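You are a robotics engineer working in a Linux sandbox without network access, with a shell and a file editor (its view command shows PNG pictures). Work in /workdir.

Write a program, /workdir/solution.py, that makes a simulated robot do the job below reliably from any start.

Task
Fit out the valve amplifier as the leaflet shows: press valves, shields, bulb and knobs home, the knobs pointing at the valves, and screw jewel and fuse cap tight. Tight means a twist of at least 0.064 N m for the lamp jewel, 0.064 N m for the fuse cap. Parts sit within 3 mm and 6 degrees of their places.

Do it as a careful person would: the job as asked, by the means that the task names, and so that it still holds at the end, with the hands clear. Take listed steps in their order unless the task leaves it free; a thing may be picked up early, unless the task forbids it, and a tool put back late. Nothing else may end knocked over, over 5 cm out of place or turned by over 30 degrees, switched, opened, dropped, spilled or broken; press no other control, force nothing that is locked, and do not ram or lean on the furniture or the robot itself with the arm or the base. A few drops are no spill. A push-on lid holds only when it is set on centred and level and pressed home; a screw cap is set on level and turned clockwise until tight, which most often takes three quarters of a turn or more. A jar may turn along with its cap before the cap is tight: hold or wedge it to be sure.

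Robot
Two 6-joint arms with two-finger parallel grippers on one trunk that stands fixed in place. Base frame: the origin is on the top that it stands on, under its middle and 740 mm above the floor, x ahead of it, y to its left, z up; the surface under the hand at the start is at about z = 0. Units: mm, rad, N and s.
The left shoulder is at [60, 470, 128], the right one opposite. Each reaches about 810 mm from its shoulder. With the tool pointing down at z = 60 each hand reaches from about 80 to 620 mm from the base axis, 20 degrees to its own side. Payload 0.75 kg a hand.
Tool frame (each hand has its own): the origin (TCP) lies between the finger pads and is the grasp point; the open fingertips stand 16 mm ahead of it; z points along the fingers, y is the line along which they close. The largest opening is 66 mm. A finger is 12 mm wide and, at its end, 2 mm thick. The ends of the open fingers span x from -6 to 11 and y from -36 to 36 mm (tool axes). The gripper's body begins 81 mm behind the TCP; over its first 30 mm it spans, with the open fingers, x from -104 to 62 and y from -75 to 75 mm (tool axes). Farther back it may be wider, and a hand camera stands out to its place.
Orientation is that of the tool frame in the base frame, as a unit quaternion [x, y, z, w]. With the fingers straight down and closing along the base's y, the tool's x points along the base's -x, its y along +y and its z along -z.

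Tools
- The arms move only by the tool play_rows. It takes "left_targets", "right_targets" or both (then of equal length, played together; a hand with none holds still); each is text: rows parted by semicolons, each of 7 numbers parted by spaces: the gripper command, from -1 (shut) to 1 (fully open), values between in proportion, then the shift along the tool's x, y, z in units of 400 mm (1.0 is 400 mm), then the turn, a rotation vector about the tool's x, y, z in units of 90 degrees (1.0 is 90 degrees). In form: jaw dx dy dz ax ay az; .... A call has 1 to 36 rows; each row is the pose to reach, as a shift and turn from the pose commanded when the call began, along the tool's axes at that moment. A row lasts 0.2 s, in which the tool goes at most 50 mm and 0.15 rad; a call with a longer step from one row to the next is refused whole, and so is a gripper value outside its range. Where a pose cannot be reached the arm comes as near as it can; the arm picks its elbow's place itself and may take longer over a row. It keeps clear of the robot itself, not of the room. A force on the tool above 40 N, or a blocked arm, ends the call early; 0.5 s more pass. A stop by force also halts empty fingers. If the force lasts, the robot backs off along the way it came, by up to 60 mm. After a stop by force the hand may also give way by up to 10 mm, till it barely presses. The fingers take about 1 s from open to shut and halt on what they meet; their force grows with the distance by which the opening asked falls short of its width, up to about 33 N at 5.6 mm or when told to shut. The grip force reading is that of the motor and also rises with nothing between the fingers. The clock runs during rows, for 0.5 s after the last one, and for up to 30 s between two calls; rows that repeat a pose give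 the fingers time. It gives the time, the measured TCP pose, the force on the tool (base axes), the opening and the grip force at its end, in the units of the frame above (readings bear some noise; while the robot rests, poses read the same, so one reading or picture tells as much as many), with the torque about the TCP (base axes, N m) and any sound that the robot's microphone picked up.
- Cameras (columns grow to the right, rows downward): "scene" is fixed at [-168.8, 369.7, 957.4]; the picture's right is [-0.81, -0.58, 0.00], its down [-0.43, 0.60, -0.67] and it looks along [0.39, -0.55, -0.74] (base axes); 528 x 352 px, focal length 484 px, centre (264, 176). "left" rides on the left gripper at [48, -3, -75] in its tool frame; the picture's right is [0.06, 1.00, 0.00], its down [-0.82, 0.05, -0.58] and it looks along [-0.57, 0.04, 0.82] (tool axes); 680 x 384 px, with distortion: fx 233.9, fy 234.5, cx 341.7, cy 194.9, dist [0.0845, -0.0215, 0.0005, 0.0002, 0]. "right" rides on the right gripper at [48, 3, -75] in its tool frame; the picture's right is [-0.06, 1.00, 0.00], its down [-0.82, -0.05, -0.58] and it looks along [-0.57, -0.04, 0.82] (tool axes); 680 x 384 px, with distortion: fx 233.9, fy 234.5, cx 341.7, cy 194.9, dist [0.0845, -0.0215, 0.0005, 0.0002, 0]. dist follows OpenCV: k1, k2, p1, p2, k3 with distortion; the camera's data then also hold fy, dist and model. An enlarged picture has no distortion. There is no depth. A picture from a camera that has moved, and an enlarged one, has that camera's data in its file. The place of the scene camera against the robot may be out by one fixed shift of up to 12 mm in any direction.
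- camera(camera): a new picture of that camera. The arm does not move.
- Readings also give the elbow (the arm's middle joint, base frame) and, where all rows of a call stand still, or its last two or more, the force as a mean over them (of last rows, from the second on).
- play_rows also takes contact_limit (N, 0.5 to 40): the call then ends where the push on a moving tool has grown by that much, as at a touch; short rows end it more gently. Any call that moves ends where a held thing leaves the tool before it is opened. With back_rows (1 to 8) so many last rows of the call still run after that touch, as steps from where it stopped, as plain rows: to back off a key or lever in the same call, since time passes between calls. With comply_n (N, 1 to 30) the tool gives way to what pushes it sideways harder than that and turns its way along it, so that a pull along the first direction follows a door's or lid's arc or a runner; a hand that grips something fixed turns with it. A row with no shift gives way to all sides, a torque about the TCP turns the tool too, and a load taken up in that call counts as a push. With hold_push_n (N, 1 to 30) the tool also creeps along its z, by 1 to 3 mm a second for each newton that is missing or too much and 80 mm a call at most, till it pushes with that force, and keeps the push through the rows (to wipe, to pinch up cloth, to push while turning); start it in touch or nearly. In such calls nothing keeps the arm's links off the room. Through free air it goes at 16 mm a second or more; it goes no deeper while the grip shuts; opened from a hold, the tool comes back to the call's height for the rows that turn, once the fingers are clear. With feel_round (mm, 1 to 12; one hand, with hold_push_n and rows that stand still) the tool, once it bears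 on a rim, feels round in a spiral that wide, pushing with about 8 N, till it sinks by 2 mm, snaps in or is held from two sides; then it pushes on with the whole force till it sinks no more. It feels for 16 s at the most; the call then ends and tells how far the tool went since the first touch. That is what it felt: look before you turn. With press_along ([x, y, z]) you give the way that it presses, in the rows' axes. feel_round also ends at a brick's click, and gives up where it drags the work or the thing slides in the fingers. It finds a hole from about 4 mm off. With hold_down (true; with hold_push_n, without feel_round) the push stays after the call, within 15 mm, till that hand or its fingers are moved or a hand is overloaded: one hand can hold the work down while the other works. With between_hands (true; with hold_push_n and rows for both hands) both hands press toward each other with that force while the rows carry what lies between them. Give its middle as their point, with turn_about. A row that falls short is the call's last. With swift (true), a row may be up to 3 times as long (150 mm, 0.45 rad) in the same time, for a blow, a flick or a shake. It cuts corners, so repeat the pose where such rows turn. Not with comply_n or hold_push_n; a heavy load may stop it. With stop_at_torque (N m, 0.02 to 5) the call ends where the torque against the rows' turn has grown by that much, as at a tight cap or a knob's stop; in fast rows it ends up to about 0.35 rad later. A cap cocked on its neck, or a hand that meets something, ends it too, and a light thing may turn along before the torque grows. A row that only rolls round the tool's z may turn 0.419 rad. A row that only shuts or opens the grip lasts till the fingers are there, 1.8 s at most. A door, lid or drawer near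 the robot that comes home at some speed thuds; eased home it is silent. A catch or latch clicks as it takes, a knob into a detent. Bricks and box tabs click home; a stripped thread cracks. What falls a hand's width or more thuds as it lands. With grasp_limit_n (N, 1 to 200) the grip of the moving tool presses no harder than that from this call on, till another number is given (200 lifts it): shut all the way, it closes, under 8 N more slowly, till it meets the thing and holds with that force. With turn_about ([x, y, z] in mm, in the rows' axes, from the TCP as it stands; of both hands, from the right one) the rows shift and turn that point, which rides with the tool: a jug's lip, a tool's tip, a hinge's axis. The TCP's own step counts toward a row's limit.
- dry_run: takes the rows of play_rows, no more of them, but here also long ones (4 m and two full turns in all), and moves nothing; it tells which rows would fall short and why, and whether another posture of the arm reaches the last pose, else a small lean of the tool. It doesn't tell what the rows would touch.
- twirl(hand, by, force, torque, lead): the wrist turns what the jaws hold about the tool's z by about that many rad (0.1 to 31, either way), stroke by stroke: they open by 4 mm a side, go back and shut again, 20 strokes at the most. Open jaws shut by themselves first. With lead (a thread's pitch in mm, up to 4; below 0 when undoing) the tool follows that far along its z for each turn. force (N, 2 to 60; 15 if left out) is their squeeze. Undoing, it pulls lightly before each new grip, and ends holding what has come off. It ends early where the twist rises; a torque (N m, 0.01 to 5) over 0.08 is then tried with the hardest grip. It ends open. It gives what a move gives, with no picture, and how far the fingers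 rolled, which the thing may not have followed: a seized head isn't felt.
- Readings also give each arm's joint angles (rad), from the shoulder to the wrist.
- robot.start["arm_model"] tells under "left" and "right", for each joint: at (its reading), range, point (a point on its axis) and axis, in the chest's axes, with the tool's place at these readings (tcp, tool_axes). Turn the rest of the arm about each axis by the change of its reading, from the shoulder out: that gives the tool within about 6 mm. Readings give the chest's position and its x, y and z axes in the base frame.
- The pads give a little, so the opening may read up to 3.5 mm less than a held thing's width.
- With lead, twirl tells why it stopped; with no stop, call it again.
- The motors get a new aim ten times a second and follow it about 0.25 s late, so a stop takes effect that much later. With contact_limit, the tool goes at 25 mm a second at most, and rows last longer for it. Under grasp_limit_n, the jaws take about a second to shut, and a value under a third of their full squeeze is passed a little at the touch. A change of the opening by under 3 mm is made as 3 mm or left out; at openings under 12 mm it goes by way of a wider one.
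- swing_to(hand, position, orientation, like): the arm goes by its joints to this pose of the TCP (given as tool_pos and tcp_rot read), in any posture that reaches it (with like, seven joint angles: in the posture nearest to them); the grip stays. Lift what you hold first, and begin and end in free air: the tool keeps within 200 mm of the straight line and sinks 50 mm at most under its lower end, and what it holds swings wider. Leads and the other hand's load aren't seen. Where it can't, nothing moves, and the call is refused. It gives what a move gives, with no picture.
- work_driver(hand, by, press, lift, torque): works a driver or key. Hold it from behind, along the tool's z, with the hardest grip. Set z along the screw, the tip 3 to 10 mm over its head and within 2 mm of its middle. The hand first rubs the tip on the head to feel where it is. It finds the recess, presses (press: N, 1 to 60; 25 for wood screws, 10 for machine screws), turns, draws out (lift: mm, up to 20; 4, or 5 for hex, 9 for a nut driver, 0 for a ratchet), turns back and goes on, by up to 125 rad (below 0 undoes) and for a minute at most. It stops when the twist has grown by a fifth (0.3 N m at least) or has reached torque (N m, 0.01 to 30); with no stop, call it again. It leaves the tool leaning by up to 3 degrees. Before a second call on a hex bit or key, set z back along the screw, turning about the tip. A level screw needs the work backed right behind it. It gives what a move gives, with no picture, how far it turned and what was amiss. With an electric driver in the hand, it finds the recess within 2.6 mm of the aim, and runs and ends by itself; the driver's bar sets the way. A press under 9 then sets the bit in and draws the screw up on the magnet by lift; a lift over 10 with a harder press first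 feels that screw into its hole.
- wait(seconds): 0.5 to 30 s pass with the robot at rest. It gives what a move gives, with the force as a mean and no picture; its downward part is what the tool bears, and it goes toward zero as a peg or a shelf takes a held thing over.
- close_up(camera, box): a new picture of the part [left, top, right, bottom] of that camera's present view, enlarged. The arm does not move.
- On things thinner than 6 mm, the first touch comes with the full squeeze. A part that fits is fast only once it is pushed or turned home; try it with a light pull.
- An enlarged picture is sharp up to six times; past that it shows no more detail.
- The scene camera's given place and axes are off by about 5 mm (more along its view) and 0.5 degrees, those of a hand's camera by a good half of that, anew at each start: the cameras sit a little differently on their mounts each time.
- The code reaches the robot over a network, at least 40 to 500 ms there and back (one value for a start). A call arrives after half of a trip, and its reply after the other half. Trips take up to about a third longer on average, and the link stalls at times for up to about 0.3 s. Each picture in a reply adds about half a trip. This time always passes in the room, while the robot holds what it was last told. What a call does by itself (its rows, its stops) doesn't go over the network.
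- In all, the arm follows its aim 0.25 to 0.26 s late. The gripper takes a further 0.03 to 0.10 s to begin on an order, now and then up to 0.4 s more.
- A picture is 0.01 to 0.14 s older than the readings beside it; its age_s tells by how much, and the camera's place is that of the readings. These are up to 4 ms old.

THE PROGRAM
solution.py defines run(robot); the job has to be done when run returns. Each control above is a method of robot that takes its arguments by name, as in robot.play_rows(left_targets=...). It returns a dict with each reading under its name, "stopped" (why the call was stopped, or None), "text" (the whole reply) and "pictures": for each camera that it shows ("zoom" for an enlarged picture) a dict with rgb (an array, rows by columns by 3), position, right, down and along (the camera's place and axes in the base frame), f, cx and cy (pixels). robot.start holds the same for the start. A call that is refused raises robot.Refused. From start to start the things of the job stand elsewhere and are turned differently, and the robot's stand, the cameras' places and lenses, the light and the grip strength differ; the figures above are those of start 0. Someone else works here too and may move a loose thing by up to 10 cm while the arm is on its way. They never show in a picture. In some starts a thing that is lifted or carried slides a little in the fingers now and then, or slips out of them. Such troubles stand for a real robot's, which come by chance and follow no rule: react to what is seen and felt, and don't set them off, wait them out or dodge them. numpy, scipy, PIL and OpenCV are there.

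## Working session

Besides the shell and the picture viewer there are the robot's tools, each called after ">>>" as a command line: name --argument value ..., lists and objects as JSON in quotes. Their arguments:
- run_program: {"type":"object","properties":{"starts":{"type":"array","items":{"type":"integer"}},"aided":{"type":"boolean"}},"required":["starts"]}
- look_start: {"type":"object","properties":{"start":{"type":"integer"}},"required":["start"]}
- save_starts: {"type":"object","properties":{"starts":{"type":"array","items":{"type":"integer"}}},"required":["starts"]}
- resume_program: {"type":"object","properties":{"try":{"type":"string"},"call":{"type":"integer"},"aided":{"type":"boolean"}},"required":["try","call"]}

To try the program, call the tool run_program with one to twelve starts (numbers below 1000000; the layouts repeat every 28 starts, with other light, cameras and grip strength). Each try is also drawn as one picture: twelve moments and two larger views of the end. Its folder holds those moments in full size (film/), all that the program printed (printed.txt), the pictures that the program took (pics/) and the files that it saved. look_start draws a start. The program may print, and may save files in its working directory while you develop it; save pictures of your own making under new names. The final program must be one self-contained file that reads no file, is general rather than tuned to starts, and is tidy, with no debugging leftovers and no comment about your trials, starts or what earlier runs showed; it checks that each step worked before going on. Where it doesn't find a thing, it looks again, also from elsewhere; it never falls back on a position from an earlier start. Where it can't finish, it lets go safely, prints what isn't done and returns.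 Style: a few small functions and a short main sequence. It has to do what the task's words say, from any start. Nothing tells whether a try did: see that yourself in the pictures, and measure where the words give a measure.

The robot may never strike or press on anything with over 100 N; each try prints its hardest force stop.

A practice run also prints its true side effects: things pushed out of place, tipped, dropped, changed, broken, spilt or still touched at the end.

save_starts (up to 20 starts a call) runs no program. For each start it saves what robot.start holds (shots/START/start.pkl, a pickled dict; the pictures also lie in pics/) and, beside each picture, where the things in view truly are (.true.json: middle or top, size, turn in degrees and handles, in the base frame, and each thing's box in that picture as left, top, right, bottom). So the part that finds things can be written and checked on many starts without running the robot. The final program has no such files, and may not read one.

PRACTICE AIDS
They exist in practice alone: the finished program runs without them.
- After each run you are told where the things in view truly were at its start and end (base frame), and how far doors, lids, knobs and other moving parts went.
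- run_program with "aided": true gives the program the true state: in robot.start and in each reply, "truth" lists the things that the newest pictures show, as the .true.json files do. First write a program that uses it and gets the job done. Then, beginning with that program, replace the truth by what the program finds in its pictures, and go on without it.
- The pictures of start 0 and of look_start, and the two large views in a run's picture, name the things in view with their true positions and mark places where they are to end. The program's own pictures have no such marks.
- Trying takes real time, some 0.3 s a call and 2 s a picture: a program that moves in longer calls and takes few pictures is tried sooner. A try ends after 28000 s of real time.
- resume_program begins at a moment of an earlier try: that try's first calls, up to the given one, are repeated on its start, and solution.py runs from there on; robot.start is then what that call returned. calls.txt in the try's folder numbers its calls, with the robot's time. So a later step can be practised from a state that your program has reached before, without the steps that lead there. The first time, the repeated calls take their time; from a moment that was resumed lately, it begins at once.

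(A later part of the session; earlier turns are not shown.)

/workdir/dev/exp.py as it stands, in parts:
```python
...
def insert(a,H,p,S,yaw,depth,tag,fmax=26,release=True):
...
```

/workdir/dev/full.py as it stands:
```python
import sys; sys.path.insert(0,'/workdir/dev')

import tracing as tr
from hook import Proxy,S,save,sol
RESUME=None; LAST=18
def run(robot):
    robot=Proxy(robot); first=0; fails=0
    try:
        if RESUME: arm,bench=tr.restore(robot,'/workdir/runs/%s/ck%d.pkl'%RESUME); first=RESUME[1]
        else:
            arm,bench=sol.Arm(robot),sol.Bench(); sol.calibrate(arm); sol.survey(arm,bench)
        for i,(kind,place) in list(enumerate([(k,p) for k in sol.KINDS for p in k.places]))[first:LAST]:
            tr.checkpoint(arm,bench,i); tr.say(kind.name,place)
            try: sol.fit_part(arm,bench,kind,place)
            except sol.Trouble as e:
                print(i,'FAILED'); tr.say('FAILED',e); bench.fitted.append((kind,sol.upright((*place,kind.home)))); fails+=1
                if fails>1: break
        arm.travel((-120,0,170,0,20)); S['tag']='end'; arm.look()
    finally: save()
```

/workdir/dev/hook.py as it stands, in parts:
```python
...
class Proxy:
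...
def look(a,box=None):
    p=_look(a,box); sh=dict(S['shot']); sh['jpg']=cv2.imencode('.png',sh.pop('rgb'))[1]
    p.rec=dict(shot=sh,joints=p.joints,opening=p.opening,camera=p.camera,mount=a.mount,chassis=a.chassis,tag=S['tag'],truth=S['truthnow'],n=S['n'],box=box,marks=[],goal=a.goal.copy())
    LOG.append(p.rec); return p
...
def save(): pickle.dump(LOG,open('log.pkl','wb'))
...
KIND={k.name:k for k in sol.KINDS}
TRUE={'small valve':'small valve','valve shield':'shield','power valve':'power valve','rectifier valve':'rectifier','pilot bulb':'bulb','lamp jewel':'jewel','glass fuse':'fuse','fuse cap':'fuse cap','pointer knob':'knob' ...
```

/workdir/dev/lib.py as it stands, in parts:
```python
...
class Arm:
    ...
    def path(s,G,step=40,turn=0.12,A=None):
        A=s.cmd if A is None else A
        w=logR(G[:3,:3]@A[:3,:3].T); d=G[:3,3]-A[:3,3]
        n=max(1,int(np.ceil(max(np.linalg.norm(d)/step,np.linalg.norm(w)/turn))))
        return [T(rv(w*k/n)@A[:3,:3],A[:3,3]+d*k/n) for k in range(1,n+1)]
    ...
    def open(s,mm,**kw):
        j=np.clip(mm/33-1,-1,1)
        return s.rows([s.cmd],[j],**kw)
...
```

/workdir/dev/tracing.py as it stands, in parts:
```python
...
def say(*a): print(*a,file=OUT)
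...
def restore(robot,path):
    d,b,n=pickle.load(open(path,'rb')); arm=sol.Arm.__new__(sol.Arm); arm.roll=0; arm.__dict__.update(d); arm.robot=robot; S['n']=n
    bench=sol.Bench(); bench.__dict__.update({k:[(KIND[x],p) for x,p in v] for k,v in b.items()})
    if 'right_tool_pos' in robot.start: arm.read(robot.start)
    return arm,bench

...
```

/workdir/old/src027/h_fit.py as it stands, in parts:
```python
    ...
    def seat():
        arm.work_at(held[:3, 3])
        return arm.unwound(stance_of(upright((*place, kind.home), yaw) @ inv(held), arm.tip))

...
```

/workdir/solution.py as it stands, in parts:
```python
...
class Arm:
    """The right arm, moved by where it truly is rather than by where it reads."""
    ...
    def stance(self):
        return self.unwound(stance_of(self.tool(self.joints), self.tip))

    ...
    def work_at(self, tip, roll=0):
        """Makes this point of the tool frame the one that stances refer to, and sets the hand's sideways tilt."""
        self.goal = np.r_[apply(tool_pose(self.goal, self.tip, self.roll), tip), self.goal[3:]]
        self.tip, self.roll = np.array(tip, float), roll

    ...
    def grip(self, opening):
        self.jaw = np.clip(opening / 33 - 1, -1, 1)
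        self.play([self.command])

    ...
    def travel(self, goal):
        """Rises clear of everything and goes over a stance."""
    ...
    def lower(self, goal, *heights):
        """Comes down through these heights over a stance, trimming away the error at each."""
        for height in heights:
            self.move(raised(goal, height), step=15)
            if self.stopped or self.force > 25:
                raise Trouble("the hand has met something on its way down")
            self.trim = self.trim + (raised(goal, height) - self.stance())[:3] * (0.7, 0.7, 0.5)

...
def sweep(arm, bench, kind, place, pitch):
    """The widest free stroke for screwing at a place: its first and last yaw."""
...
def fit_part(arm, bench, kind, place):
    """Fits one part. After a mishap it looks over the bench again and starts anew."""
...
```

```bash
cd /workdir && ls runs/045_start3036 runs/045_start3036/film && cat dev/final.py && head -c 1500 runs/045_start3036/calls.txt && ls runs/045_start3036/pics | head -80 | tr '\n' ' '
```

```text
runs/045_start3036:
calls.txt
film
film.png
pics
printed.txt
solution.py

runs/045_start3036/film:
00_0s.png
01_44s.png
02_109s.png
03_172s.png
04_241s.png
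05_336s.png
06_463s.png
07_645s.png
08_848s.png
09_1047s.png
10_1222s.png
11_1376s.png
"""last true pose of each place's part in aided runs"""
from hook import *
import glob
from numpy.linalg import norm
order=[(k,p) for k in sol.KINDS for p in k.places]
Z={'small valve':82,'shield':83,'power valve':94.3,'rectifier':102,'bulb':63.5,'jewel':73,'fuse':66,'fuse cap':77,'knob':61}
for d in sorted(sum([glob.glob('/workdir/runs/'+a+'*') for a in sys.argv[1:]],[])):
    L=load(os.path.basename(d)); out=[]
    for i,(k,p) in enumerate(order):
        c=np.array([378+p[0]+3*k.pointed,-210+p[1],Z[k.name]]); last=None
        for r in L:
            for t in r['truth'] or []:
                if TRUE.get(t['name'])==k.name and norm(t['centre']-c)<9: last=t
        if last is None: out.append(f'{i}:?'); continue
        e=last['centre']-c
        if norm(e)>1.6 or last['tilt']>2 or (k.pointed and abs(last['yaw']+90)>2): out.append(f"{i}:{norm(e[:2]):.1f}/{e[2]:.0f}/{last['tilt']}"+(f"/{last['yaw']+90:.0f}" if k.pointed else ''))
    print(os.path.basename(d),' '.join(out))
1 3.2 s play_rows
2 4.3 s play_rows
3 4.6 s camera
4 6.7 s play_rows
5 7.1 s camera
6 8.8 s play_rows
7 9.2 s camera
8 10.7 s play_rows
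9 14.1 s play_rows
10 14.5 s camera
11 19.6 s play_rows
12 20.0 s camera
13 24.2 s play_rows
14 24.5 s camera
15 29.2 s play_rows
16 29.5 s camera
17 33.2 s play_rows
18 33.6 s camera
19 38.0 s play_rows
20 38.5 s camera
21 41.4 s play_rows
22 41.8 s camera
23 43.5 s play_rows
24 47.9 s play_rows
25 48.2 s close_up
26 57.6 s play_rows
27 57.9 s close_up
28 80.7 s play_rows
29 81.0 s close_up
30 90.4 s play_rows
31 90.8 s close_up
32 93.3 s play_rows
33 95.1 s play_rows
34 97.2 s play_rows
35 98.3 s play_rows
36 98.7 s close_up
37 100.0 s play_rows
38 101.3 s play_rows
39 102.7 s play_rows
40 104.0 s play_rows
41 105.5 s play_rows
42 107.1 s play_rows
43 109.0 s play_rows
44 111.6 s play_rows
45 113.8 s play_rows
46 114.9 s play_rows
47 116.0 s play_rows
48 117.2 s play_rows
49 118.3 s play_rows
50 119.4 s play_rows
51 120.5 s play_rows
52 121.5 s play_rows
53 122.7 s play_rows
54 124.0 s play_rows
55 125.3 s play_rows
56 126.8 s play_rows
57 128.2 s play_rows
58 130.6 s play_rows
59 133.9 s play_rows
60 136.1 s play_rows
61 136.5 s close_up
62 138.6 s play_rows
63 141.0 s play_rows
64 143.1 s play_rows
65 144.2 s play_rows
66 144.6 s close_up
67 145.9 s play_rows
68 147.3 s play_rows
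69 148.6 s play_rows
70 149.9 s play_rows
71 151.4 s play_rows
72 152.9 s play_rows
73 154.9 s play_rows
74 157.2 s play_rows
75 159.4 s play_rows
76 160.5 s pla000_left.json 000_left.png 000_right.json 000_right.png 000_scene.json 000_scene.png 003_right.json 003_right.png 006_right.json 006_right.png 008_right.json 008_right.png 012_right.json 012_right.png 015_right.json 015_right.png 017_right.json 017_right.png 020_right.json 020_right.png 022_right.json 022_right.png 025_right.json 025_right.png 027_right.json 027_right.png 031_zoom.json 031_zoom.png 034_zoom.json 034_zoom.png 037_zoom.json 037_zoom.png 040_zoom.json 040_zoom.png 046_zoom.json 046_zoom.png 077_zoom.json 077_zoom.png 083_zoom.json 083_zoom.png 112_zoom.json 112_zoom.png 117_zoom.json 117_zoom.png 145_zoom.json 145_zoom.png 150_zoom.json 150_zoom.png 191_zoom.json 191_zoom.png 196_zoom.json 196_zoom.png 234_zoom.json 234_zoom.png 240_zoom.json 240_zoom.png 278_zoom.json 278_zoom.png 284_zoom.json 284_zoom.png 314_zoom.json 314_zoom.png 320_zoom.json 320_zoom.png 329_zoom.json 329_zoom.png 332_zoom.json 332_zoom.png 334_zoom.json 334_zoom.png 337_zoom.json 337_zoom.png 342_zoom.json 342_zoom.png 373_zoom.json 373_zoom.png 379_zoom.json 379_zoom.png 390_zoom.json 390_zoom.png 
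```

View /workdir/runs/045_start3036/film.png

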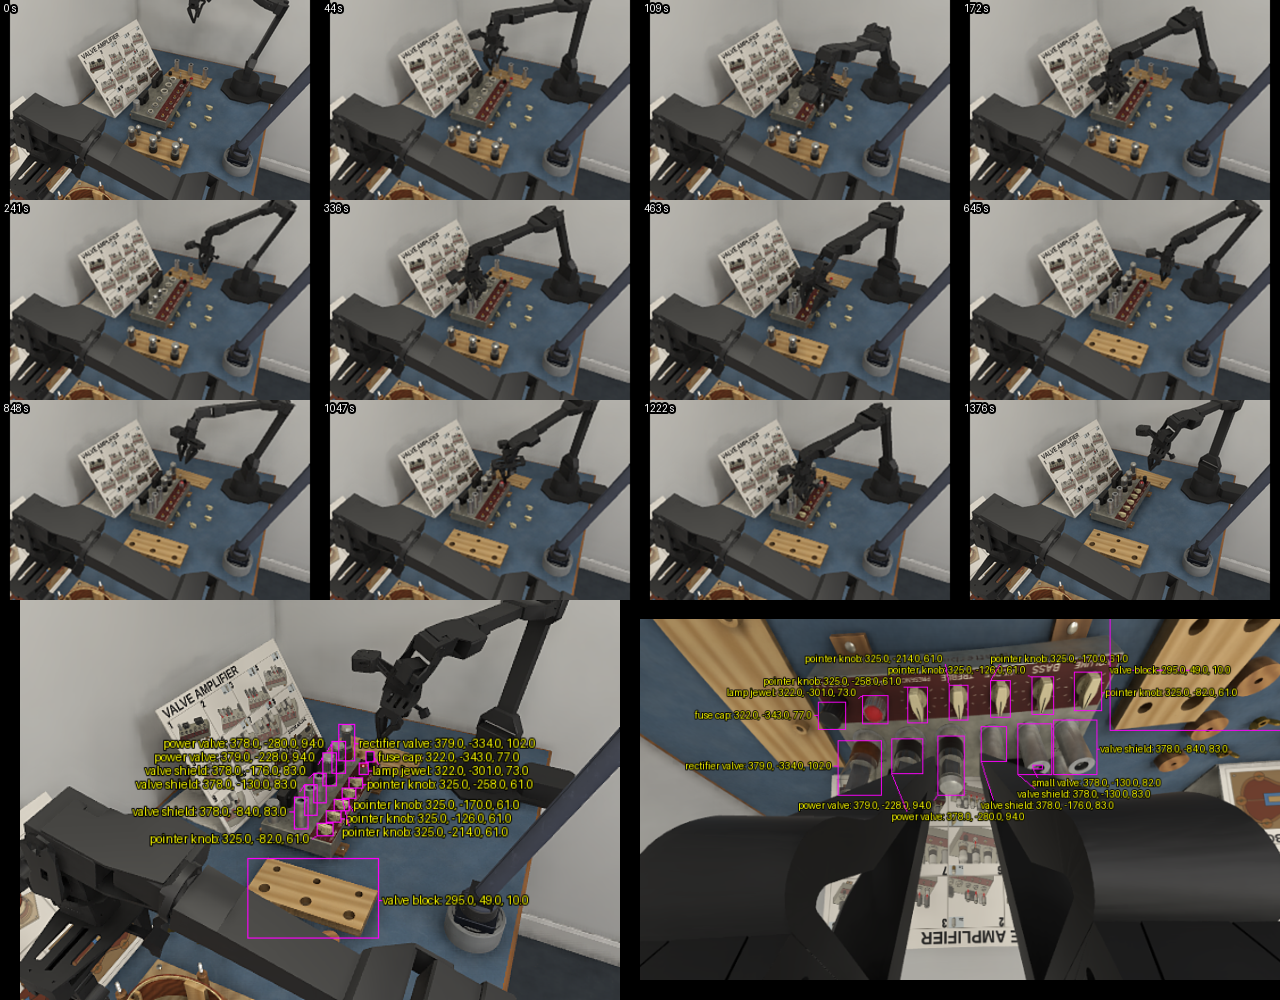

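```bash
cd /workdir && python - <<'E'
from PIL import Image
ims=[Image.open(f'runs/045_start3036/pics/{n}_zoom.png').convert('RGB') for n in ('314','320','329','332','337','342')]
print([i.size for i in ims])
W,H=640,362
o=Image.new('RGB',(2*W,3*H))
for k,i in enumerate(ims): o.paste(i.resize((W,H)),(k%2*W,k//2*H))
o.save('view/a.png')
E
cat runs/045_start3036/pics/320_zoom.json; echo; cat runs/045_start3036/pics/342_zoom.json; sed -n 225,275p runs/045_start3036/calls.txt | tr '\n' ';'
```

```text
[(680, 385), (680, 385), (680, 385), (680, 385), (680, 385), (680, 385)]
{"position": [275.2, 13.3, 183.7], "right": [-0.8937, 0.4481, 0.0227], "down": [0.3413, 0.6462, 0.6826], "along": [0.2913, 0.6178, -0.7305], "f": 483.7, "cx": 362.9, "cy": 380.1, "age_s": 0.081}
{"position": [270.4, 3.1, 166.2], "right": [-0.8927, 0.4484, 0.0448], "down": [0.3083, 0.5352, 0.7864], "along": [0.3287, 0.7158, -0.6161], "f": 416.6, "cx": 368.1, "cy": 331.5, "age_s": 0.086}225 381.0 s play_rows;226 382.1 s play_rows;227 383.4 s play_rows;228 385.1 s play_rows;229 386.8 s play_rows;230 388.5 s play_rows;231 390.2 s play_rows;232 391.3 s play_rows;233 392.4 s play_rows;234 393.5 s play_rows;235 394.5 s play_rows;236 395.8 s play_rows;237 397.4 s play_rows;238 399.1 s play_rows;239 400.4 s play_rows;240 402.3 s play_rows;241 405.2 s play_rows;242 408.1 s play_rows;243 408.5 s close_up;244 411.1 s play_rows;245 412.9 s play_rows;246 414.9 s play_rows;247 416.0 s play_rows;248 416.4 s close_up;249 417.7 s play_rows;250 419.0 s play_rows;251 420.3 s play_rows;252 421.6 s play_rows;253 423.1 s play_rows;254 424.7 s play_rows;255 426.8 s play_rows;256 430.5 s play_rows;257 432.5 s play_rows;258 433.7 s play_rows;259 434.8 s play_rows;260 435.9 s play_rows;261 437.0 s play_rows;262 438.1 s play_rows;263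 439.2 s play_rows;264 440.3 s play_rows;265 441.4 s play_rows;266 442.5 s play_rows;267 443.6 s play_rows;268 445.0 s play_rows;269 446.3 s play_rows;270 447.6 s play_rows;271 448.9 s play_rows;272 450.9 s play_rows;273 452.2 s play_rows;274 454.7 s play_rows;275 456.7 s play_rows;
```

View /workdir/view/a.png

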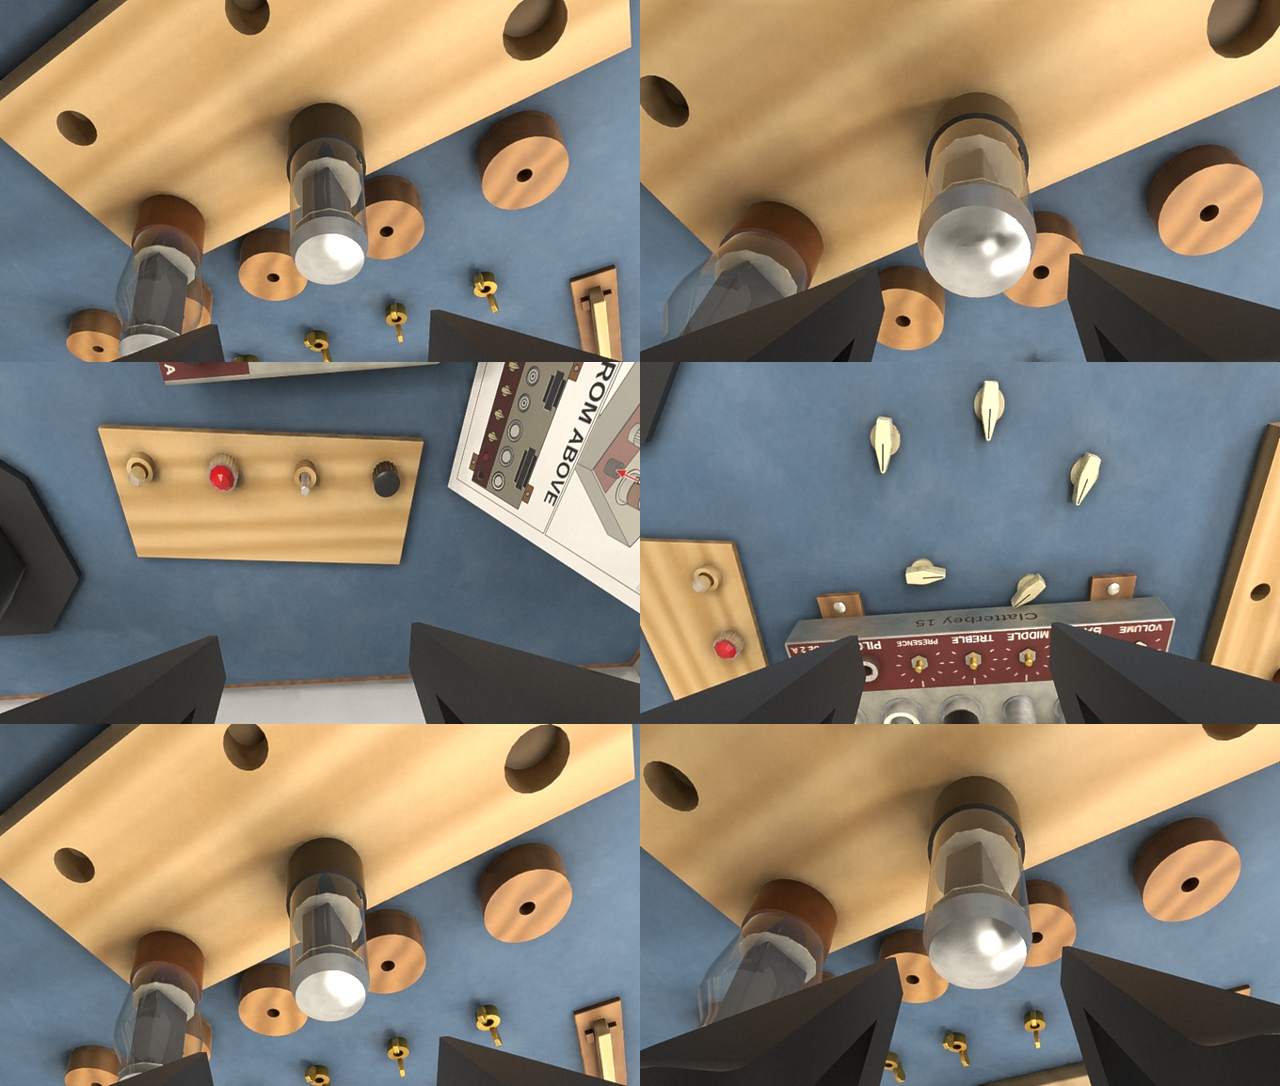

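```bash
cd /workdir && grep -n -E "screw|sweep" runs/043_start27/trace.txt | cut -c1-150 | head -60; sed 's/LAST=18/LAST=8/' dev/full.py > solution.py
```

```text
472:  sweep [ 63. -67.]
473:    430 screw z 12.0 yaw -67 err -0.3 -0.4 -0.7 0.3 -0.2 push 2 F [-4 -6  1] T 0.08 o 19.3
474:    432 screw z 13.4 yaw 63 err -0.1 2.1 0.6 0.5 1.1 push 0 F [-3 -1 -2] T -0.01 o 27.2
475:    434 screw z 12.9 yaw -67 err 0.0 -1.3 0.4 0.0 0.3 push 2 F [-5 -7  3] T 0.07 o 19.8
476:    436 screw z 13.5 yaw 63 err -0.3 2.2 1.0 0.3 1.1 push 0 F [-4  0 -1] T -0.02 o 26.9
477:    438 screw z 13.2 yaw -67 err -0.2 -1.4 1.0 0.2 0.3 push 2 F [-4 -9  4] T 0.07 o 19.2
478:    440 screw z 12.7 yaw 63 err -0.4 2.3 0.5 0.2 1.1 push 0 F [-4  0 -1] T -0.04 o 27.2
479:    442 screw z 12.5 yaw -67 err 0.1 -1.0 0.7 0.5 0.2 push 2 F [-3 -7  3] T 0.08 o 19.4
480:    444 screw z 12.0 yaw 63 err -1.6 1.9 0.1 0.2 0.9 push 0 F [-4 -1 -1] T -0.03 o 26.5
481:    446 screw z 11.6 yaw -67 err -0.7 0.4 0.1 0.8 -0.0 push 2 F [-4 -5  4] T 0.13 o 19.8
482:    448 screw z 11.3 yaw 63 err -0.0 1.4 -0.3 0.3 0.9 push 0 F [-3  0  0] T 0.00 o 26.8
483:    450 screw z 11.0 yaw -67 err -0.3 -0.6 -0.2 0.3 -0.0 push 2 F [-4 -6  5] T 0.07 o 19.2
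484:    452 screw z 11.2 yaw 63 err -0.8 2.9 -0.1 0.3 0.9 push 0 F [-2 -1 -1] T -0.02 o 27.2
485:    454 screw z 11.2 yaw -67 err -0.0 -0.9 0.2 0.2 0.3 push 2 F [-6 -7  4] T 0.12 o 19.2
486:    456 screw z 12.0 yaw 63 err -0.1 2.2 1.0 0.5 1.1 push 0 F [-3 -1 -2] T -0.02 o 27.2
487:    458 screw z 11.4 yaw -67 err 0.0 -1.4 0.7 0.1 0.1 push 2 F [-8 -8  8] T 0.12 o 19.8
488:    460 screw z 10.5 yaw 63 err -0.3 2.8 -0.2 0.3 0.9 push 0 F [-3 -1  0] T -0.01 o 26.8
490:    462 screw z 10.8 yaw 3 err 0.9 -0.0 0.4 70.7 1.1 push 2 F [-3 -1  6] T -0.15 o 19.2
581:  sweep [ 66. -49.]
582:    548 screw z 19.8 yaw -49 err -0.8 -0.0 -0.1 0.3 -0.2 push 2 F [-4 -2  1] T 0.05 o 17.9
583:    550 screw z 20.4 yaw 66 err -0.3 -0.1 0.6 -0.2 0.2 push 0 F [-3 -1 -2] T -0.04 o 25.0
584:    552 screw z 20.3 yaw -49 err -0.6 -0.1 0.7 0.4 0.1 push 2 F [-4 -3  2] T 0.09 o 17.8
585:    554 screw z 20.1 yaw 66 err 0.5 -0.5 0.6 0.2 -0.1 push 0 F [-3 -1 -1] T -0.04 o 24.7
586:    556 screw z 19.6 yaw -49 err -0.7 -0.1 0.3 0.1 0.0 push 2 F [-5 -4  2] T 0.09 o 17.5
587:    558 screw z 20.6 yaw 66 err -0.2 0.1 1.4 0.1 0.1 push 0 F [-4 -1 -1] T -0.04 o 24.5
588:    560 screw z 20.1 yaw -49 err -0.6 -0.1 1.1 0.4 -0.2 push 2 F [-5 -3  4] T 0.06 o 17.8
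589:    562 screw z 20.1 yaw 66 err -0.2 -0.8 1.2 -0.1 0.2 push 0 F [-5 -1 -1] T 0.03 o 24.7
590:    564 screw z 19.3 yaw -49 err -0.8 0.4 0.6 -0.1 -0.2 push 2 F [-5 -5  2] T 0.08 o 17.8
591:    566 screw z 19.0 yaw 66 err -0.4 -0.1 0.4 -0.1 0.2 push 0 F [-4 -1 -1] T -0.01 o 24.8
592:    568 screw z 18.9 yaw -49 err -0.6 -0.0 0.5 0.3 -0.0 push 2 F [-3 -4  0] T 0.08 o 18.0
593:    570 screw z 20.1 yaw 66 err 0.1 0.5 1.8 -0.0 0.1 push 0 F [-4  0  0] T -0.05 o 25.0
594:    572 screw z 19.5 yaw -49 err -0.3 -0.6 1.4 0.3 0.1 push 2 F [-5 -5  4] T 0.08 o 17.9
595:    574 screw z 18.1 yaw 66 err 0.6 -0.8 0.1 -0.1 0.1 push 0 F [-4  0 -1] T -0.01 o 25.0
596:    576 screw z 18.0 yaw -49 err -0.8 0.3 0.2 -0.1 -0.1 push 2 F [-4 -4  1] T 0.10 o 17.6
597:    578 screw z 18.8 yaw 66 err -0.0 0.2 1.1 -0.0 0.1 push 0 F [-5 -1 -1] T -0.04 o 24.6
598:    580 screw z 18.5 yaw -49 err -0.8 -0.1 1.0 0.3 0.0 push 2 F [-5 -3  1] T 0.06 o 17.6
599:    582 screw z 17.5 yaw 66 err 0.7 -0.4 0.1 0.1 0.1 push 0 F [-4 -1 -1] T 0.00 o 24.6
601:    584 screw z 17.3 yaw -24 err 0.1 -0.5 -0.1 25.6 0.1 push 2 F [0 1 5] T -0.10 o 17.6
```

>>> run_program --starts '[3036]' --aided true

```text
start 3036: the program ran to its end; ended at 515 s after 320 calls; force stops 0; side effects: none; picture: runs/046_start3036/film.png
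truly, at the start (base frame, mm): glass fuse middle [374.0, -435.0, 24.0], turned -96.0 degrees; small valve middle [210.0, 18.0, 43.0], turned -89.0 degrees; valve shield middle [259.0, -477.0, 40.0], turned -96.0 degrees; small valve middle [295.0, 20.0, 43.0], turned -89.0 degrees; valve shield middle [338.0, -485.0, 40.0], turned -96.0 degrees; small valve middle [380.0, 23.0, 43.0], turned -89.0 degrees; valve shield middle [418.0, -493.0, 40.0], turned -96.0 degrees; power valve middle [208.0, 72.0, 49.0], turned -89.0 degrees; power valve middle [293.0, 74.0, 49.0], turned -89.0 degrees; rectifier valve middle [378.0, 77.0, 57.0], turned -89.0 degrees; lamp jewel middle [314.0, -428.0, 20.0], turned -96.0 degrees; fuse cap middle [434.0, -441.0, 17.0], turned -96.0 degrees; pointer knob middle [161.0, -194.0, 8.0], turned -96.0 degrees; pointer knob middle [287.0, -166.0, 8.0], turned -141.0 degrees; pointer knob middle [206.0, -127.0, 8.0], turned -109.0 degrees; pointer knob middle [266.0, -248.0, 8.0], turned -1.0 degrees
truly, at the end (base frame, mm): glass fuse middle [374.0, -435.0, 24.0], turned -96.0 degrees; valve shield middle [378.0, -84.0, 83.0], turned -41.0 degrees; small valve middle [378.0, -130.0, 82.0], turned -109.0 degrees; valve shield middle [378.0, -130.0, 83.0], turned -40.0 degrees; small valve middle [378.0, -176.0, 82.0], turned -99.0 degrees; valve shield middle [378.0, -176.0, 83.0], turned -41.0 degrees; power valve middle [378.0, -228.0, 94.0], turned -118.0 degrees; power valve middle [378.0, -280.0, 94.0], turned -119.0 degrees; rectifier valve middle [379.0, 77.0, 57.0], turned -89.0 degrees; pilot bulb middle [255.0, -422.0, 21.0], turned -96.0 degrees; lamp jewel middle [314.0, -428.0, 20.0], turned -96.0 degrees; fuse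 cap middle [434.0, -441.0, 17.0], turned -96.0 degrees; pointer knob middle [161.0, -194.0, 8.0], turned -96.0 degrees; pointer knob middle [287.0, -166.0, 8.0], turned -141.0 degrees; pointer knob middle [206.0, -127.0, 8.0], turned -109.0 degrees; pointer knob middle [266.0, -248.0, 8.0], turned -1.0 degrees
```

```bash
cd /workdir && cp dev/sol.py solution.py; awk '/^== 7/,0' runs/046_start3036/trace.txt | cut -c1-170 | head -50; sed -n 486,505p runs/043_start27/trace.txt | cut -c1-200;  sed -n 598,615p runs/043_start27/trace.txt | cut -c1-200
```

```text
== 7 call 284 t 460
power valve (0, -70)
    285 take z 130.4 yaw 40 err 2.3 1.3 6.4 0.5 1.1 push 0 F [ 0  1 -3] T -0.02 o 37.3
    286 take z 133.2 yaw 66 err -2.6 1.8 9.2 0.3 0.5 push 0 F [-2 -4 -1] T -0.01 o 37.3
  pic34 take like 0.70 crisp 0.97 at [-84.  285.1 -45.5] head 0 tilt 0.0
  pic34 take like 0.70 crisp 0.97 at [-84.  285.1 -45.5] head 0 tilt 0.0
    289 take z 130.8 yaw 70 err -1.1 1.3 6.8 0.5 0.8 push 0 F [-4 -7 -4] T -0.03 o 40.3
    290 take z 69.4 yaw 70 err -1.9 -0.9 7.0 0.4 0.3 push 0 F [2 1 3] T 0.00 o 40.3
    291 take z 53.5 yaw 70 err -1.2 0.2 3.0 0.3 0.3 push 0 F [1 1 2] T -0.03 o 40.3
  pic35 take like 0.68 crisp 0.93 at [-84.  284.6 -45.6] head 0 tilt 0.0
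  pic35 take like 0.68 crisp 0.93 at [-84.  284.6 -45.6] head 0 tilt 0.0
    293 take z 47.3 yaw 71 err -1.0 0.9 1.8 0.6 0.4 push 0 F [1 0 1] T 0.01 o 40.3
    294 take z 18.6 yaw 71 err 0.4 1.0 0.2 0.5 0.4 push 0 F [1 1 2] T 0.02 o 40.3
    295 take z 2.6 yaw 71 err 0.1 0.2 0.1 0.6 0.4 push 0 F [1 1 2] T 0.00 o 40.3
    grip 0 err [ 0.2  0.6 -1.5] o 27.6
    297 take z 18.5 yaw 70 err 1.3 2.7 6.1 0.3 1.0 push 0 F [ 2  5 -2] T 0.02 o 27.6
    298 take z 43.2 yaw 70 err 0.7 1.2 5.8 0.4 0.9 push 0 F [ 1  1 -3] T 0.02 o 27.6
  took, opening 27.6 held [19.7  0.  55.4] grasp [-84. 285.   2.  70.  20.] yaw 40 head 0
    299 hover z 136.5 yaw 70 err -4.8 -7.6 12.5 0.2 1.3 push 0 F [ 0  1 -2] T 0.02 o 27.6
    300 hover z 129.4 yaw 40 err -3.6 2.4 5.4 0.4 0.8 push 0 F [4 2 1] T 0.00 o 27.6
    301 hover z 54.9 yaw 41 err 1.0 2.4 4.5 0.7 0.7 push 0 F [0 0 2] T 0.00 o 27.6
    302 hover z 37.7 yaw 41 err 0.2 0.4 2.3 0.7 0.7 push 0 F [0 1 3] T 0.01 o 27.6
  seat [-0.   0.   0.  40.  20.3] tip [19.7  0.  55.4] opening 27.6 TRUE 2.3,-0.2,-0.8/1
    304 lead z 28.1 yaw 40 err -0.1 -0.0 -0.3 0.4 0.7 push 0 F [0 1 2] T 0.03 o 27.6
    305 lead z 24.4 yaw 41 err 0.3 -0.4 1.0 0.5 0.7 push 0 F [0 0 2] T 0.08 o 27.6
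    306 lead z 18.9 yaw 40 err 0.6 0.0 0.5 0.3 0.7 push 0 F [1 0 1] T 0.01 o 27.6
    307 lead z 16.7 yaw 40 err -0.0 -0.1 -0.2 0.3 0.7 push 0 F [1 0 2] T 0.02 o 27.6
    308 lead z 14.7 yaw 40 err -0.5 -0.5 -0.7 0.3 0.7 push 0 F [0 1 2] T 0.05 o 27.6
    309 lead z 13.0 yaw 40 err -0.1 -0.3 -0.9 0.3 0.7 push 0 F [1 1 2] T 0.01 o 27.6
    310 lead z 11.5 yaw 40 err -0.4 -0.4 -0.9 0.3 0.7 push 0 F [0 0 4] T 0.03 o 27.6
    311 lead z 11.0 yaw 40 err -0.4 -0.3 0.1 0.3 0.7 push 0 F [-1 -2  7] T 0.02 o 27.6
    312 lead z 6.5 yaw 40 err -0.4 -0.3 -2.5 0.2 0.4 push 9 F [ 2  1 10] T 0.10 o 27.6
  led in
    313 press z 5.0 yaw 41 err -0.4 -0.3 0.5 0.5 0.6 push 11 F [-2 -1 16] T 0.02 o 27.6
    314 heard: snap
    314 press z 0.4 yaw 40 err -0.6 -0.3 -2.6 0.3 0.5 push 18 F [ 1  0 20] T 0.02 o 27.6
    315 letgo z 0.4 yaw 40 err -0.7 -0.2 -2.6 0.3 0.4 push 0 F [-4 -3  5] T 0.01 o 27.6
    317 letgo z 109.1 yaw 40 err -0.5 -0.7 1.5 0.4 0.9 push 0 F [ 0  1 -4] T -0.02 o 36.5
    318 letgo z 129.8 yaw 40 err 1.1 -0.0 5.8 0.2 1.0 push 0 F [ 0  0 -4] T -0.01 o 36.5
    319 letgo z 176.0 yaw 1 err -0.5 1.0 6.0 0.6 0.4 push 0 F [-2 -4 -3] T 0.05 o 36.5
    456 screw z 12.0 yaw 63 err -0.1 2.2 1.0 0.5 1.1 push 0 F [-3 -1 -2] T -0.02 o 27.2
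    458 screw z 11.4 yaw -67 err 0.0 -1.4 0.7 0.1 0.1 push 2 F [-8 -8  8] T 0.12 o 19.8
    460 screw z 10.5 yaw 63 err -0.3 2.8 -0.2 0.3 0.9 push 0 F [-3 -1  0] T -0.01 o 26.8
    STOP 462 stopped in row 11 (right hand): the torque grew by the amount asked; the commanded pose is now the measured one
    462 screw z 10.8 yaw 3 err 0.9 -0.0 0.4 70.7 1.1 push 2 F [-3 -1  6] T -0.15 o 19.2
    464 letgo z 52.3 yaw 4 err -1.6 1.7 -2.2 0.6 0.7 push 0 F [ 0 -1 -4] T 0.06 o 29.2
    465 letgo z 131.2 yaw 4 err 2.5 1.6 7.2 1.0 1.0 push 0 F [ 0  0 -3] T 0.02 o 29.2
    467 letgo z 124.6 yaw 63 err 0.6 0.5 0.6 -0.1 0.1 push 0 F [-3 -1 -2] T -0.04 o 29.2
    468 letgo z 46.5 yaw 63 err 0.1 -1.1 1.2 0.1 0.1 push 0 F [0 1 2] T 0.04 o 29.2
    469 letgo z 30.3 yaw 62 err 0.3 -1.3 -0.1 -0.3 -0.1 push 0 F [0 0 2] T 0.03 o 29.2
    470 letgo z 19.8 yaw 62 err 0.2 -1.0 -0.6 -0.3 -0.1 push 0 F [1 0 3] T 0.04 o 29.2
    471 letgo z 9.2 yaw 62 err 0.1 -0.5 -1.1 -0.4 -0.0 push 0 F [ 1 -1  3] T 0.07 o 29.2
    STOP 473 stopped in row 3 (right hand): the torque grew by the amount asked; the commanded pose is now the measured one
    473 letgo z 9.0 yaw 59 err 0.2 0.3 -1.2 126.4 0.3 push 2 F [ 0  1 -3] T -0.15 o 19.8
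    475 letgo z 57.3 yaw 60 err 2.6 3.1 4.7 0.9 0.4 push 0 F [ 0  0 -5] T -0.02 o 28.8
== 11 call 475 t 733
fuse (-56.1, -133)
    476 take z 128.6 yaw 60 err 1.5 0.3 4.6 1.1 0.4 push 0 F [-1  0 -4] T -0.04 o 28.8
    478 take z 123.1 yaw -3 err -0.4 -0.2 -0.9 0.2 0.2 push 0 F [-4  0 -2] T -0.01 o 28.8
  pic46 take like 0.26 crisp 0.41 at [  -6.3 -277.1  -43.5] head 0 tilt 0.0
    580 screw z 18.5 yaw -49 err -0.8 -0.1 1.0 0.3 0.0 push 2 F [-5 -3  1] T 0.06 o 17.6
    582 screw z 17.5 yaw 66 err 0.7 -0.4 0.1 0.1 0.1 push 0 F [-4 -1 -1] T 0.00 o 24.6
    STOP 584 stopped in row 17 (right hand): the torque grew by the amount asked; the commanded pose is now the measured one
    584 screw z 17.3 yaw -24 err 0.1 -0.5 -0.1 25.6 0.1 push 2 F [0 1 5] T -0.10 o 17.6
    586 letgo z 58.7 yaw -23 err 1.7 2.7 3.3 0.4 0.3 push 0 F [ 0  0 -2] T 0.06 o 26.6
    587 letgo z 130.0 yaw -23 err 2.7 1.8 6.0 0.8 0.5 push 0 F [ 1 -1 -3] T 0.01 o 26.6
    589 letgo z 125.1 yaw 66 err 0.3 -0.4 1.1 0.2 -0.0 push 0 F [-2 -1 -2] T -0.01 o 26.6
    590 letgo z 53.1 yaw 66 err 0.5 -1.1 0.8 0.1 -0.2 push 0 F [-1  0  3] T 0.10 o 26.6
    591 letgo z 37.2 yaw 66 err 0.6 -1.2 -0.1 0.1 -0.1 push 0 F [1 0 2] T 0.01 o 26.6
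    592 letgo z 27.9 yaw 66 err -0.5 -1.4 0.6 -0.2 -0.1 push 0 F [0 0 2] T 0.04 o 26.6
    593 letgo z 17.3 yaw 66 err -0.7 -0.7 -0.0 -0.2 -0.1 push 0 F [1 0 3] T 0.07 o 26.6
    STOP 595 stopped in row 5 (right hand): the torque grew by the amount asked; the commanded pose is now the measured one
    595 letgo z 17.1 yaw 45 err 0.9 0.8 -0.3 94.6 0.0 push 2 F [ 0  1 -3] T -0.08 o 17.6
    597 letgo z 59.8 yaw 46 err 1.5 3.5 4.7 0.7 0.4 push 0 F [ 0 -1 -3] T -0.05 o 26.6
== 13 call 597 t 952
knob (-56.1, 128)
    598 take z 127.5 yaw 46 err 2.5 3.2 3.5 1.0 0.3 push 0 F [ 0  0 -3] T -0.02 o 26.6
    600 take z 125.3 yaw 60 err 0.6 0.8 1.3 -0.2 0.2 push 0 F [-1 -2 -2] T 0.02 o 26.6
```

```bash
cd /workdir && grep -E "^==|z 1[1-4][0-9]\.|STOP|FEEL|MISS|TOP|short" runs/046_start3036/trace.txt | cut -c1-120
```

```text
    23 lookout z 126.9 yaw 0 err 2.4 1.6 2.9 0.2 0.5 push 0 F [ 0  1 -2] T -0.02 o 66.0
== 0 call 29 t 79
    30 take z 127.9 yaw 72 err -3.7 2.3 3.9 0.3 1.0 push 0 F [-1 -6 -2] T -0.03 o 66.0
    33 take z 129.6 yaw 90 err -0.3 1.2 5.6 0.0 0.6 push 0 F [-2 -5 -1] T 0.00 o 32.0
    43 hover z 128.5 yaw 90 err -0.1 1.8 4.5 0.4 0.5 push 0 F [-3 -9 -4] T 0.03 o 19.1
    44 hover z 130.4 yaw 50 err 2.7 1.4 6.4 0.2 0.7 push 0 F [-6 -6 -4] T 0.04 o 19.1
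== 1 call 59 t 130
    60 take z 129.0 yaw 50 err 0.9 -0.5 5.0 0.2 1.0 push 0 F [-5 -7 -3] T 0.01 o 28.1
    61 take z 132.6 yaw 64 err -0.9 -0.6 8.6 0.4 0.8 push 0 F [2 6 1] T -0.05 o 28.1
    64 take z 130.5 yaw 80 err -6.6 -13.0 6.5 0.2 0.6 push 0 F [-4 -7 -2] T -0.03 o 32.1
    74 hover z 132.7 yaw 80 err -12.2 -23.0 8.7 0.3 0.9 push 0 F [4 6 2] T 0.00 o 19.2
    75 hover z 129.8 yaw 60 err 1.1 0.6 5.8 0.1 0.6 push 0 F [5 7 2] T -0.03 o 19.2
== 2 call 90 t 176
    91 take z 129.5 yaw 60 err 2.5 3.1 5.5 0.3 1.4 push 0 F [ 0  0 -3] T -0.03 o 28.3
    92 take z 132.5 yaw 56 err -0.8 1.5 8.5 0.2 0.9 push 0 F [4 6 1] T -0.01 o 28.3
    95 take z 129.9 yaw 60 err -11.5 -14.7 5.9 0.3 0.6 push 0 F [-6 -8 -4] T -0.01 o 32.2
    105 hover z 133.9 yaw 60 err -17.1 -25.0 9.9 0.2 1.2 push 0 F [5 8 1] T 0.01 o 19.0
    106 hover z 129.0 yaw 50 err -1.7 2.7 5.0 0.5 0.8 push 0 F [5 4 3] T -0.05 o 19.0
== 3 call 119 t 219
    120 take z 130.1 yaw 50 err 0.8 1.4 6.1 0.0 1.1 push 0 F [ 0  0 -2] T -0.02 o 28.2
    121 take z 124.9 yaw -2 err 2.8 3.1 0.9 0.6 0.2 push 0 F [4 0 1] T -0.05 o 28.2
    124 take z 125.8 yaw 0 err 2.2 2.8 1.8 0.1 0.3 push 0 F [-3  0 -2] T -0.03 o 37.2
    134 hover z 126.7 yaw 0 err 2.7 0.6 2.7 0.3 0.5 push 0 F [-1 -1 -4] T -0.02 o 23.9
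    135 hover z 127.2 yaw 50 err 2.0 3.7 3.2 0.2 1.1 push 0 F [-5 -7 -5] T 0.00 o 23.9
== 4 call 164 t 284
    165 take z 129.3 yaw 51 err -1.0 1.5 5.3 0.6 0.8 push 0 F [-5 -7 -3] T 0.01 o 32.5
    166 take z 125.3 yaw -3 err -1.2 0.8 1.3 0.6 0.4 push 0 F [3 0 0] T -0.01 o 32.5
    169 take z 127.3 yaw 1 err 1.4 0.5 3.3 0.6 0.6 push 0 F [-3  0 -2] T 0.01 o 36.5
    179 hover z 126.3 yaw 0 err 1.6 1.9 2.3 0.3 0.8 push 0 F [ 0  0 -2] T 0.00 o 23.9
    180 hover z 129.7 yaw 50 err 0.4 0.8 5.7 0.4 0.9 push 0 F [-5 -5 -3] T 0.01 o 23.9
== 5 call 207 t 348
    208 take z 135.6 yaw 51 err 1.4 1.3 11.6 0.6 1.4 push 0 F [-1 -2 -3] T 0.01 o 33.5
    209 take z 127.2 yaw -3 err 2.2 2.6 3.2 0.5 0.8 push 0 F [-5  0 -2] T -0.04 o 33.5
    212 take z 127.2 yaw 0 err 2.1 2.7 3.2 0.2 0.5 push 0 F [-4  0 -2] T 0.01 o 36.5
    222 hover z 123.5 yaw 0 err 3.4 1.7 -0.5 0.4 0.9 push 0 F [ 1 -1 -2] T 0.03 o 23.9
    223 hover z 127.9 yaw 50 err -1.4 1.5 3.9 0.4 0.9 push 0 F [-4 -4 -4] T -0.08 o 23.8
== 6 call 249 t 408
    250 take z 130.6 yaw 50 err -0.3 2.0 6.6 0.4 1.1 push 0 F [ 0  0 -2] T -0.01 o 32.5
    251 take z 129.6 yaw 74 err -2.3 -0.6 5.6 0.5 0.5 push 0 F [-1 -5 -2] T 0.01 o 32.5
    254 take z 128.1 yaw 70 err -2.0 1.8 4.1 0.3 0.8 push 0 F [-4 -9 -4] T 0.00 o 40.6
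    264 hover z 133.4 yaw 70 err -6.3 -18.5 9.4 0.4 1.3 push 0 F [ 3 10  3] T 0.02 o 27.3
    265 hover z 127.7 yaw 41 err -0.1 1.6 3.7 0.5 0.8 push 0 F [ 2  2 -1] T 0.00 o 27.3
== 7 call 284 t 460
    285 take z 130.4 yaw 40 err 2.3 1.3 6.4 0.5 1.1 push 0 F [ 0  1 -3] T -0.02 o 37.3
    286 take z 133.2 yaw 66 err -2.6 1.8 9.2 0.3 0.5 push 0 F [-2 -4 -1] T -0.01 o 37.3
    289 take z 130.8 yaw 70 err -1.1 1.3 6.8 0.5 0.8 push 0 F [-4 -7 -4] T -0.03 o 40.3
    299 hover z 136.5 yaw 70 err -4.8 -7.6 12.5 0.2 1.3 push 0 F [ 0  1 -2] T 0.02 o 27.6
    300 hover z 129.4 yaw 40 err -3.6 2.4 5.4 0.4 0.8 push 0 F [4 2 1] T 0.00 o 27.6
    318 letgo z 129.8 yaw 40 err 1.1 -0.0 5.8 0.2 1.0 push 0 F [ 0  0 -4] T -0.01 o 36.5
```

```bash
cd /workdir && cat dev/hook.py
```

```text
"""dev only: logs pictures and state"""
import sys,pickle,time,os,numpy as np,cv2
sys.path.insert(0,'/workdir/dev')
import sol
np.set_printoptions(precision=2,suppress=True,linewidth=170)
LOG=[]; S=dict(n=0,tag='',truth={},time=0)
class Proxy:
    def __init__(s,r): s.r=r; s.start=r.start; s.Refused=r.Refused; s.last=r.start
    def __getattr__(s,name):
        def f(**k):
            r=getattr(s.r,name)(**k); S['n']+=1
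            if name in('camera','close_up'): S['shot']=list(r['pictures'].values())[0]; S['truthnow']=r.get('truth')
            else:
                s.last=r; S['time']=r['time_s']
                for l in r['text'].split('\n'):
                    if 'heard:' in l or not l.startswith(('left','right_','right joints','time_s','chest','stopped','the right tool went')): print('   ',S['n'],l[:150])
                if r.get('stopped') and 'it sank' not in r['stopped']: print('    STOP',S['n'],r['stopped'][:170])
            return r
        return f
_look=sol.Arm.look
def look(a,box=None):
    p=_look(a,box); sh=dict(S['shot']); sh['jpg']=cv2.imencode('.png',sh.pop('rgb'))[1]
    p.rec=dict(shot=sh,joints=p.joints,opening=p.opening,camera=p.camera,mount=a.mount,chassis=a.chassis,tag=S['tag'],truth=S['truthnow'],n=S['n'],box=box,marks=[],goal=a.goal.copy())
    LOG.append(p.rec); return p
sol.Arm.look=look
def save(): pickle.dump(LOG,open('log.pkl','wb'))
def load(run): return pickle.load(open(f'/workdir/runs/{run}/log.pkl','rb'))
def rgb(r): return cv2.imdecode(r['shot']['jpg'],1)
def pic(r,hide=True,s=sol):
    p=s.Picture(dict(r['shot'],rgb=rgb(r)),r['joints'],r['opening']); p.camera=r['camera']; p.rec=r
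    if hide:
        for side in (1,-1): p.hide(s.apply(np.linalg.inv(r['mount']),(s.FINGER+(0,r['opening']/2,0))*(1,side,1)))
    return p
def draw(p,items,k=1,gain=1.3,mask=True):
    im=np.clip(rgb(p.rec)[...,::-1]*gain,0,255).astype(np.uint8)
    if mask: im[np.isnan(p.colours[...,0])]+=np.array([40,0,40],np.uint8)
    im=cv2.resize(im,None,fx=k,fy=k,interpolation=cv2.INTER_CUBIC)
    for kind,pose,txt in items:
        P=np.linalg.inv(p.camera)@pose; uv=(p.trace(p.outline(kind,P,40),P)[0]+.5)*k-.5
        for u,v in uv:
            if abs(u)<1e4 and abs(v)<1e4: cv2.circle(im,(int(u*8+.5),int(v*8+.5)),6,(0,255,0),-1,cv2.LINE_AA,3)
        if txt: cv2.putText(im,txt,(int(np.clip(uv[:,0].max(),0,im.shape[1]-110)),int(np.clip(uv[:,1].mean(),12,im.shape[0]-3))),0,.45,(0,255,255),1)
    return im
def mont(ims,cols):
    h=max(i.shape[0] for i in ims); w=max(i.shape[1] for i in ims); M=np.zeros(((len(ims)+cols-1)//cols*h,cols*w,3),np.uint8)
    for i,im in enumerate(ims): M[i//cols*h:i//cols*h+im.shape[0],i%cols*w:i%cols*w+im.shape[1]]=im
    return M
KIND={k.name:k for k in sol.KINDS}
TRUE={'small valve':'small valve','valve shield':'shield','power valve':'power valve','rectifier valve':'rectifier','pilot bulb':'bulb','lamp jewel':'jewel','glass fuse':'fuse','fuse cap':'fuse cap','pointer knob':'knob'}
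```

```bash
cd /workdir && grep -E "^== (9|10|11|12|13) " runs/043_start27/trace.txt; cat > dev/x_tight.py <<'E'
import sys; sys.path.insert(0,'/workdir/dev')
import tracing as tr, numpy as np
from hook import Proxy,S,save,sol,TRUE,KIND
def yaw(arm,kind):
    arm.look()
    t=[t for t in S['truthnow'] if TRUE.get(t['name'])==kind.name]
    return (t[0]['yaw'],np.round(t[0]['centre'],2).tolist()) if t else None
def run(robot):
    robot=Proxy(robot)
    arm,bench=tr.restore(robot,'/workdir/runs/043_start27/ck10.pkl')
    keep={}
    _screw=sol.screw; _move=sol.Arm.move; _lg=sol.let_go
    def screw(arm,bench,kind,seat):
        keep.update(kind=kind,seat=seat,tip=arm.tip,sweep=sol.sweep(arm,bench,kind,seat[:2],seat[4]),on=1)
        _screw(arm,bench,kind,seat); keep['z']=arm.stance()[2]; keep['on']=0
    def move(arm,goal,*a,**k):
        _move(arm,goal,*a,**k)
        if 'stop_at_torque' in k and keep.get('on'): tr.say('   YAW after stroke',yaw(arm,keep['kind']),'hand %.1f'%arm.stance()[3])
    def let_go(arm,kind):
        _lg(arm,kind)
        if kind.fixing=='screw': tr.say('   YAW let go',yaw(arm,kind))
    sol.screw=screw; sol.Arm.move=move; sol.let_go=let_go
    for n in ('jewel','fuse','fuse cap'):
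        kind=KIND[n]; sol.fit_part(arm,bench,kind,kind.places[0])
        if kind.fixing!='screw': continue
        start=np.r_[keep['seat'][:2],keep['z']+.5,20,keep['seat'][4]]
        arm.work_at(keep['tip']); arm.travel(start+(0,0,0,15,0)); arm.lower(start+(0,0,0,15,0),35,20,10,0)
        for d in (10,5,0): arm.move(start+(0,0,0,d,0)); tr.say('   FREE T',arm.twist)
        arm.grip(0); tr.say('   gripped',arm.twist,yaw(arm,kind))
        for d in np.arange(1,13)*.5:
            arm.move(start-(0,0,0,d,0)); tr.say('   TEST',d,'hand %.2f'%arm.stance()[3],'T',arm.twist,yaw(arm,kind))
            if arm.twist>0.3: break
        sol.let_go(arm,kind)
E
cp dev/x_tight.py solution.py
```

```text
== 9 call 360 t 517
== 10 call 395 t 558
== 11 call 475 t 733
== 12 call 515 t 779
== 13 call 597 t 952
```

>>> resume_program --try "043_start27" --call 395 --aided true

```text
start 27: the program ran to its end; ended at 1012 s after 304 calls; force stops 0; side effects: none; picture: runs/047_start27/film.png
truly, at the start (base frame, mm): glass fuse middle [373.0, -486.0, 24.0], turned -117.0 degrees; small valve middle [163.0, 12.0, 43.0], turned -90.0 degrees; valve shield middle [250.0, -483.0, 40.0], turned -117.0 degrees; small valve middle [248.0, 12.0, 43.0], turned -90.0 degrees; valve shield middle [322.0, -520.0, 40.0], turned -117.0 degrees; small valve middle [333.0, 12.0, 43.0], turned -90.0 degrees; valve shield middle [393.0, -556.0, 40.0], turned -117.0 degrees; power valve middle [163.0, 66.0, 49.0], turned -90.0 degrees; power valve middle [248.0, 66.0, 49.0], turned -90.0 degrees; rectifier valve middle [333.0, 66.0, 57.0], turned -90.0 degrees; pilot bulb middle [266.0, -431.0, 21.0], turned -117.0 degrees; lamp jewel middle [320.0, -458.0, 20.0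], turned -117.0 degrees; fuse cap middle [426.0, -513.0, 17.0], turned -117.0 degrees; pointer knob middle [171.0, -188.0, 8.0], turned -75.0 degrees; pointer knob middle [241.0, -62.0, 8.0], turned -128.0 degrees; pointer knob middle [275.0, -150.0, 8.0], turned -108.0 degrees
truly, at the end (base frame, mm): glass fuse middle [322.0, -343.0, 66.0], turned -108.0 degrees; valve shield middle [378.0, -130.0, 83.0], turned -73.0 degrees; valve shield middle [378.0, -84.0, 83.0], turned -41.0 degrees; valve shield middle [378.0, -176.0, 83.0], turned -57.0 degrees; power valve middle [378.0, -228.0, 94.0], turned -130.0 degrees; power valve middle [378.0, -280.0, 94.0], turned -110.0 degrees; rectifier valve middle [377.0, -334.0, 102.0], turned -121.0 degrees; lamp jewel middle [322.0, -301.0, 73.0], turned -90.0 degrees; fuse cap middle [322.0, -343.0, 77.0], turned -77.0 degrees; pointer knob middle [171.0, -188.0, 8.0], turned -75.0 degrees; pointer knob middle [241.0, -62.0, 8.0], turned -128.0 degrees; pointer knob middle [275.0, -150.0, 8.0], turned -108.0 degrees; pointer knob middle [186.0, -241.0, 8.0], turned -31.0 degrees; pointer knob middle [254.0, -277.0, 8.0], turned -75.0 degrees; spares board middle [336.0, -497.0, 10.0], turned -117.0 degrees; ukulele leaflet middle [617.0, 440.0, 133.0], turned -90.0 degrees
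```

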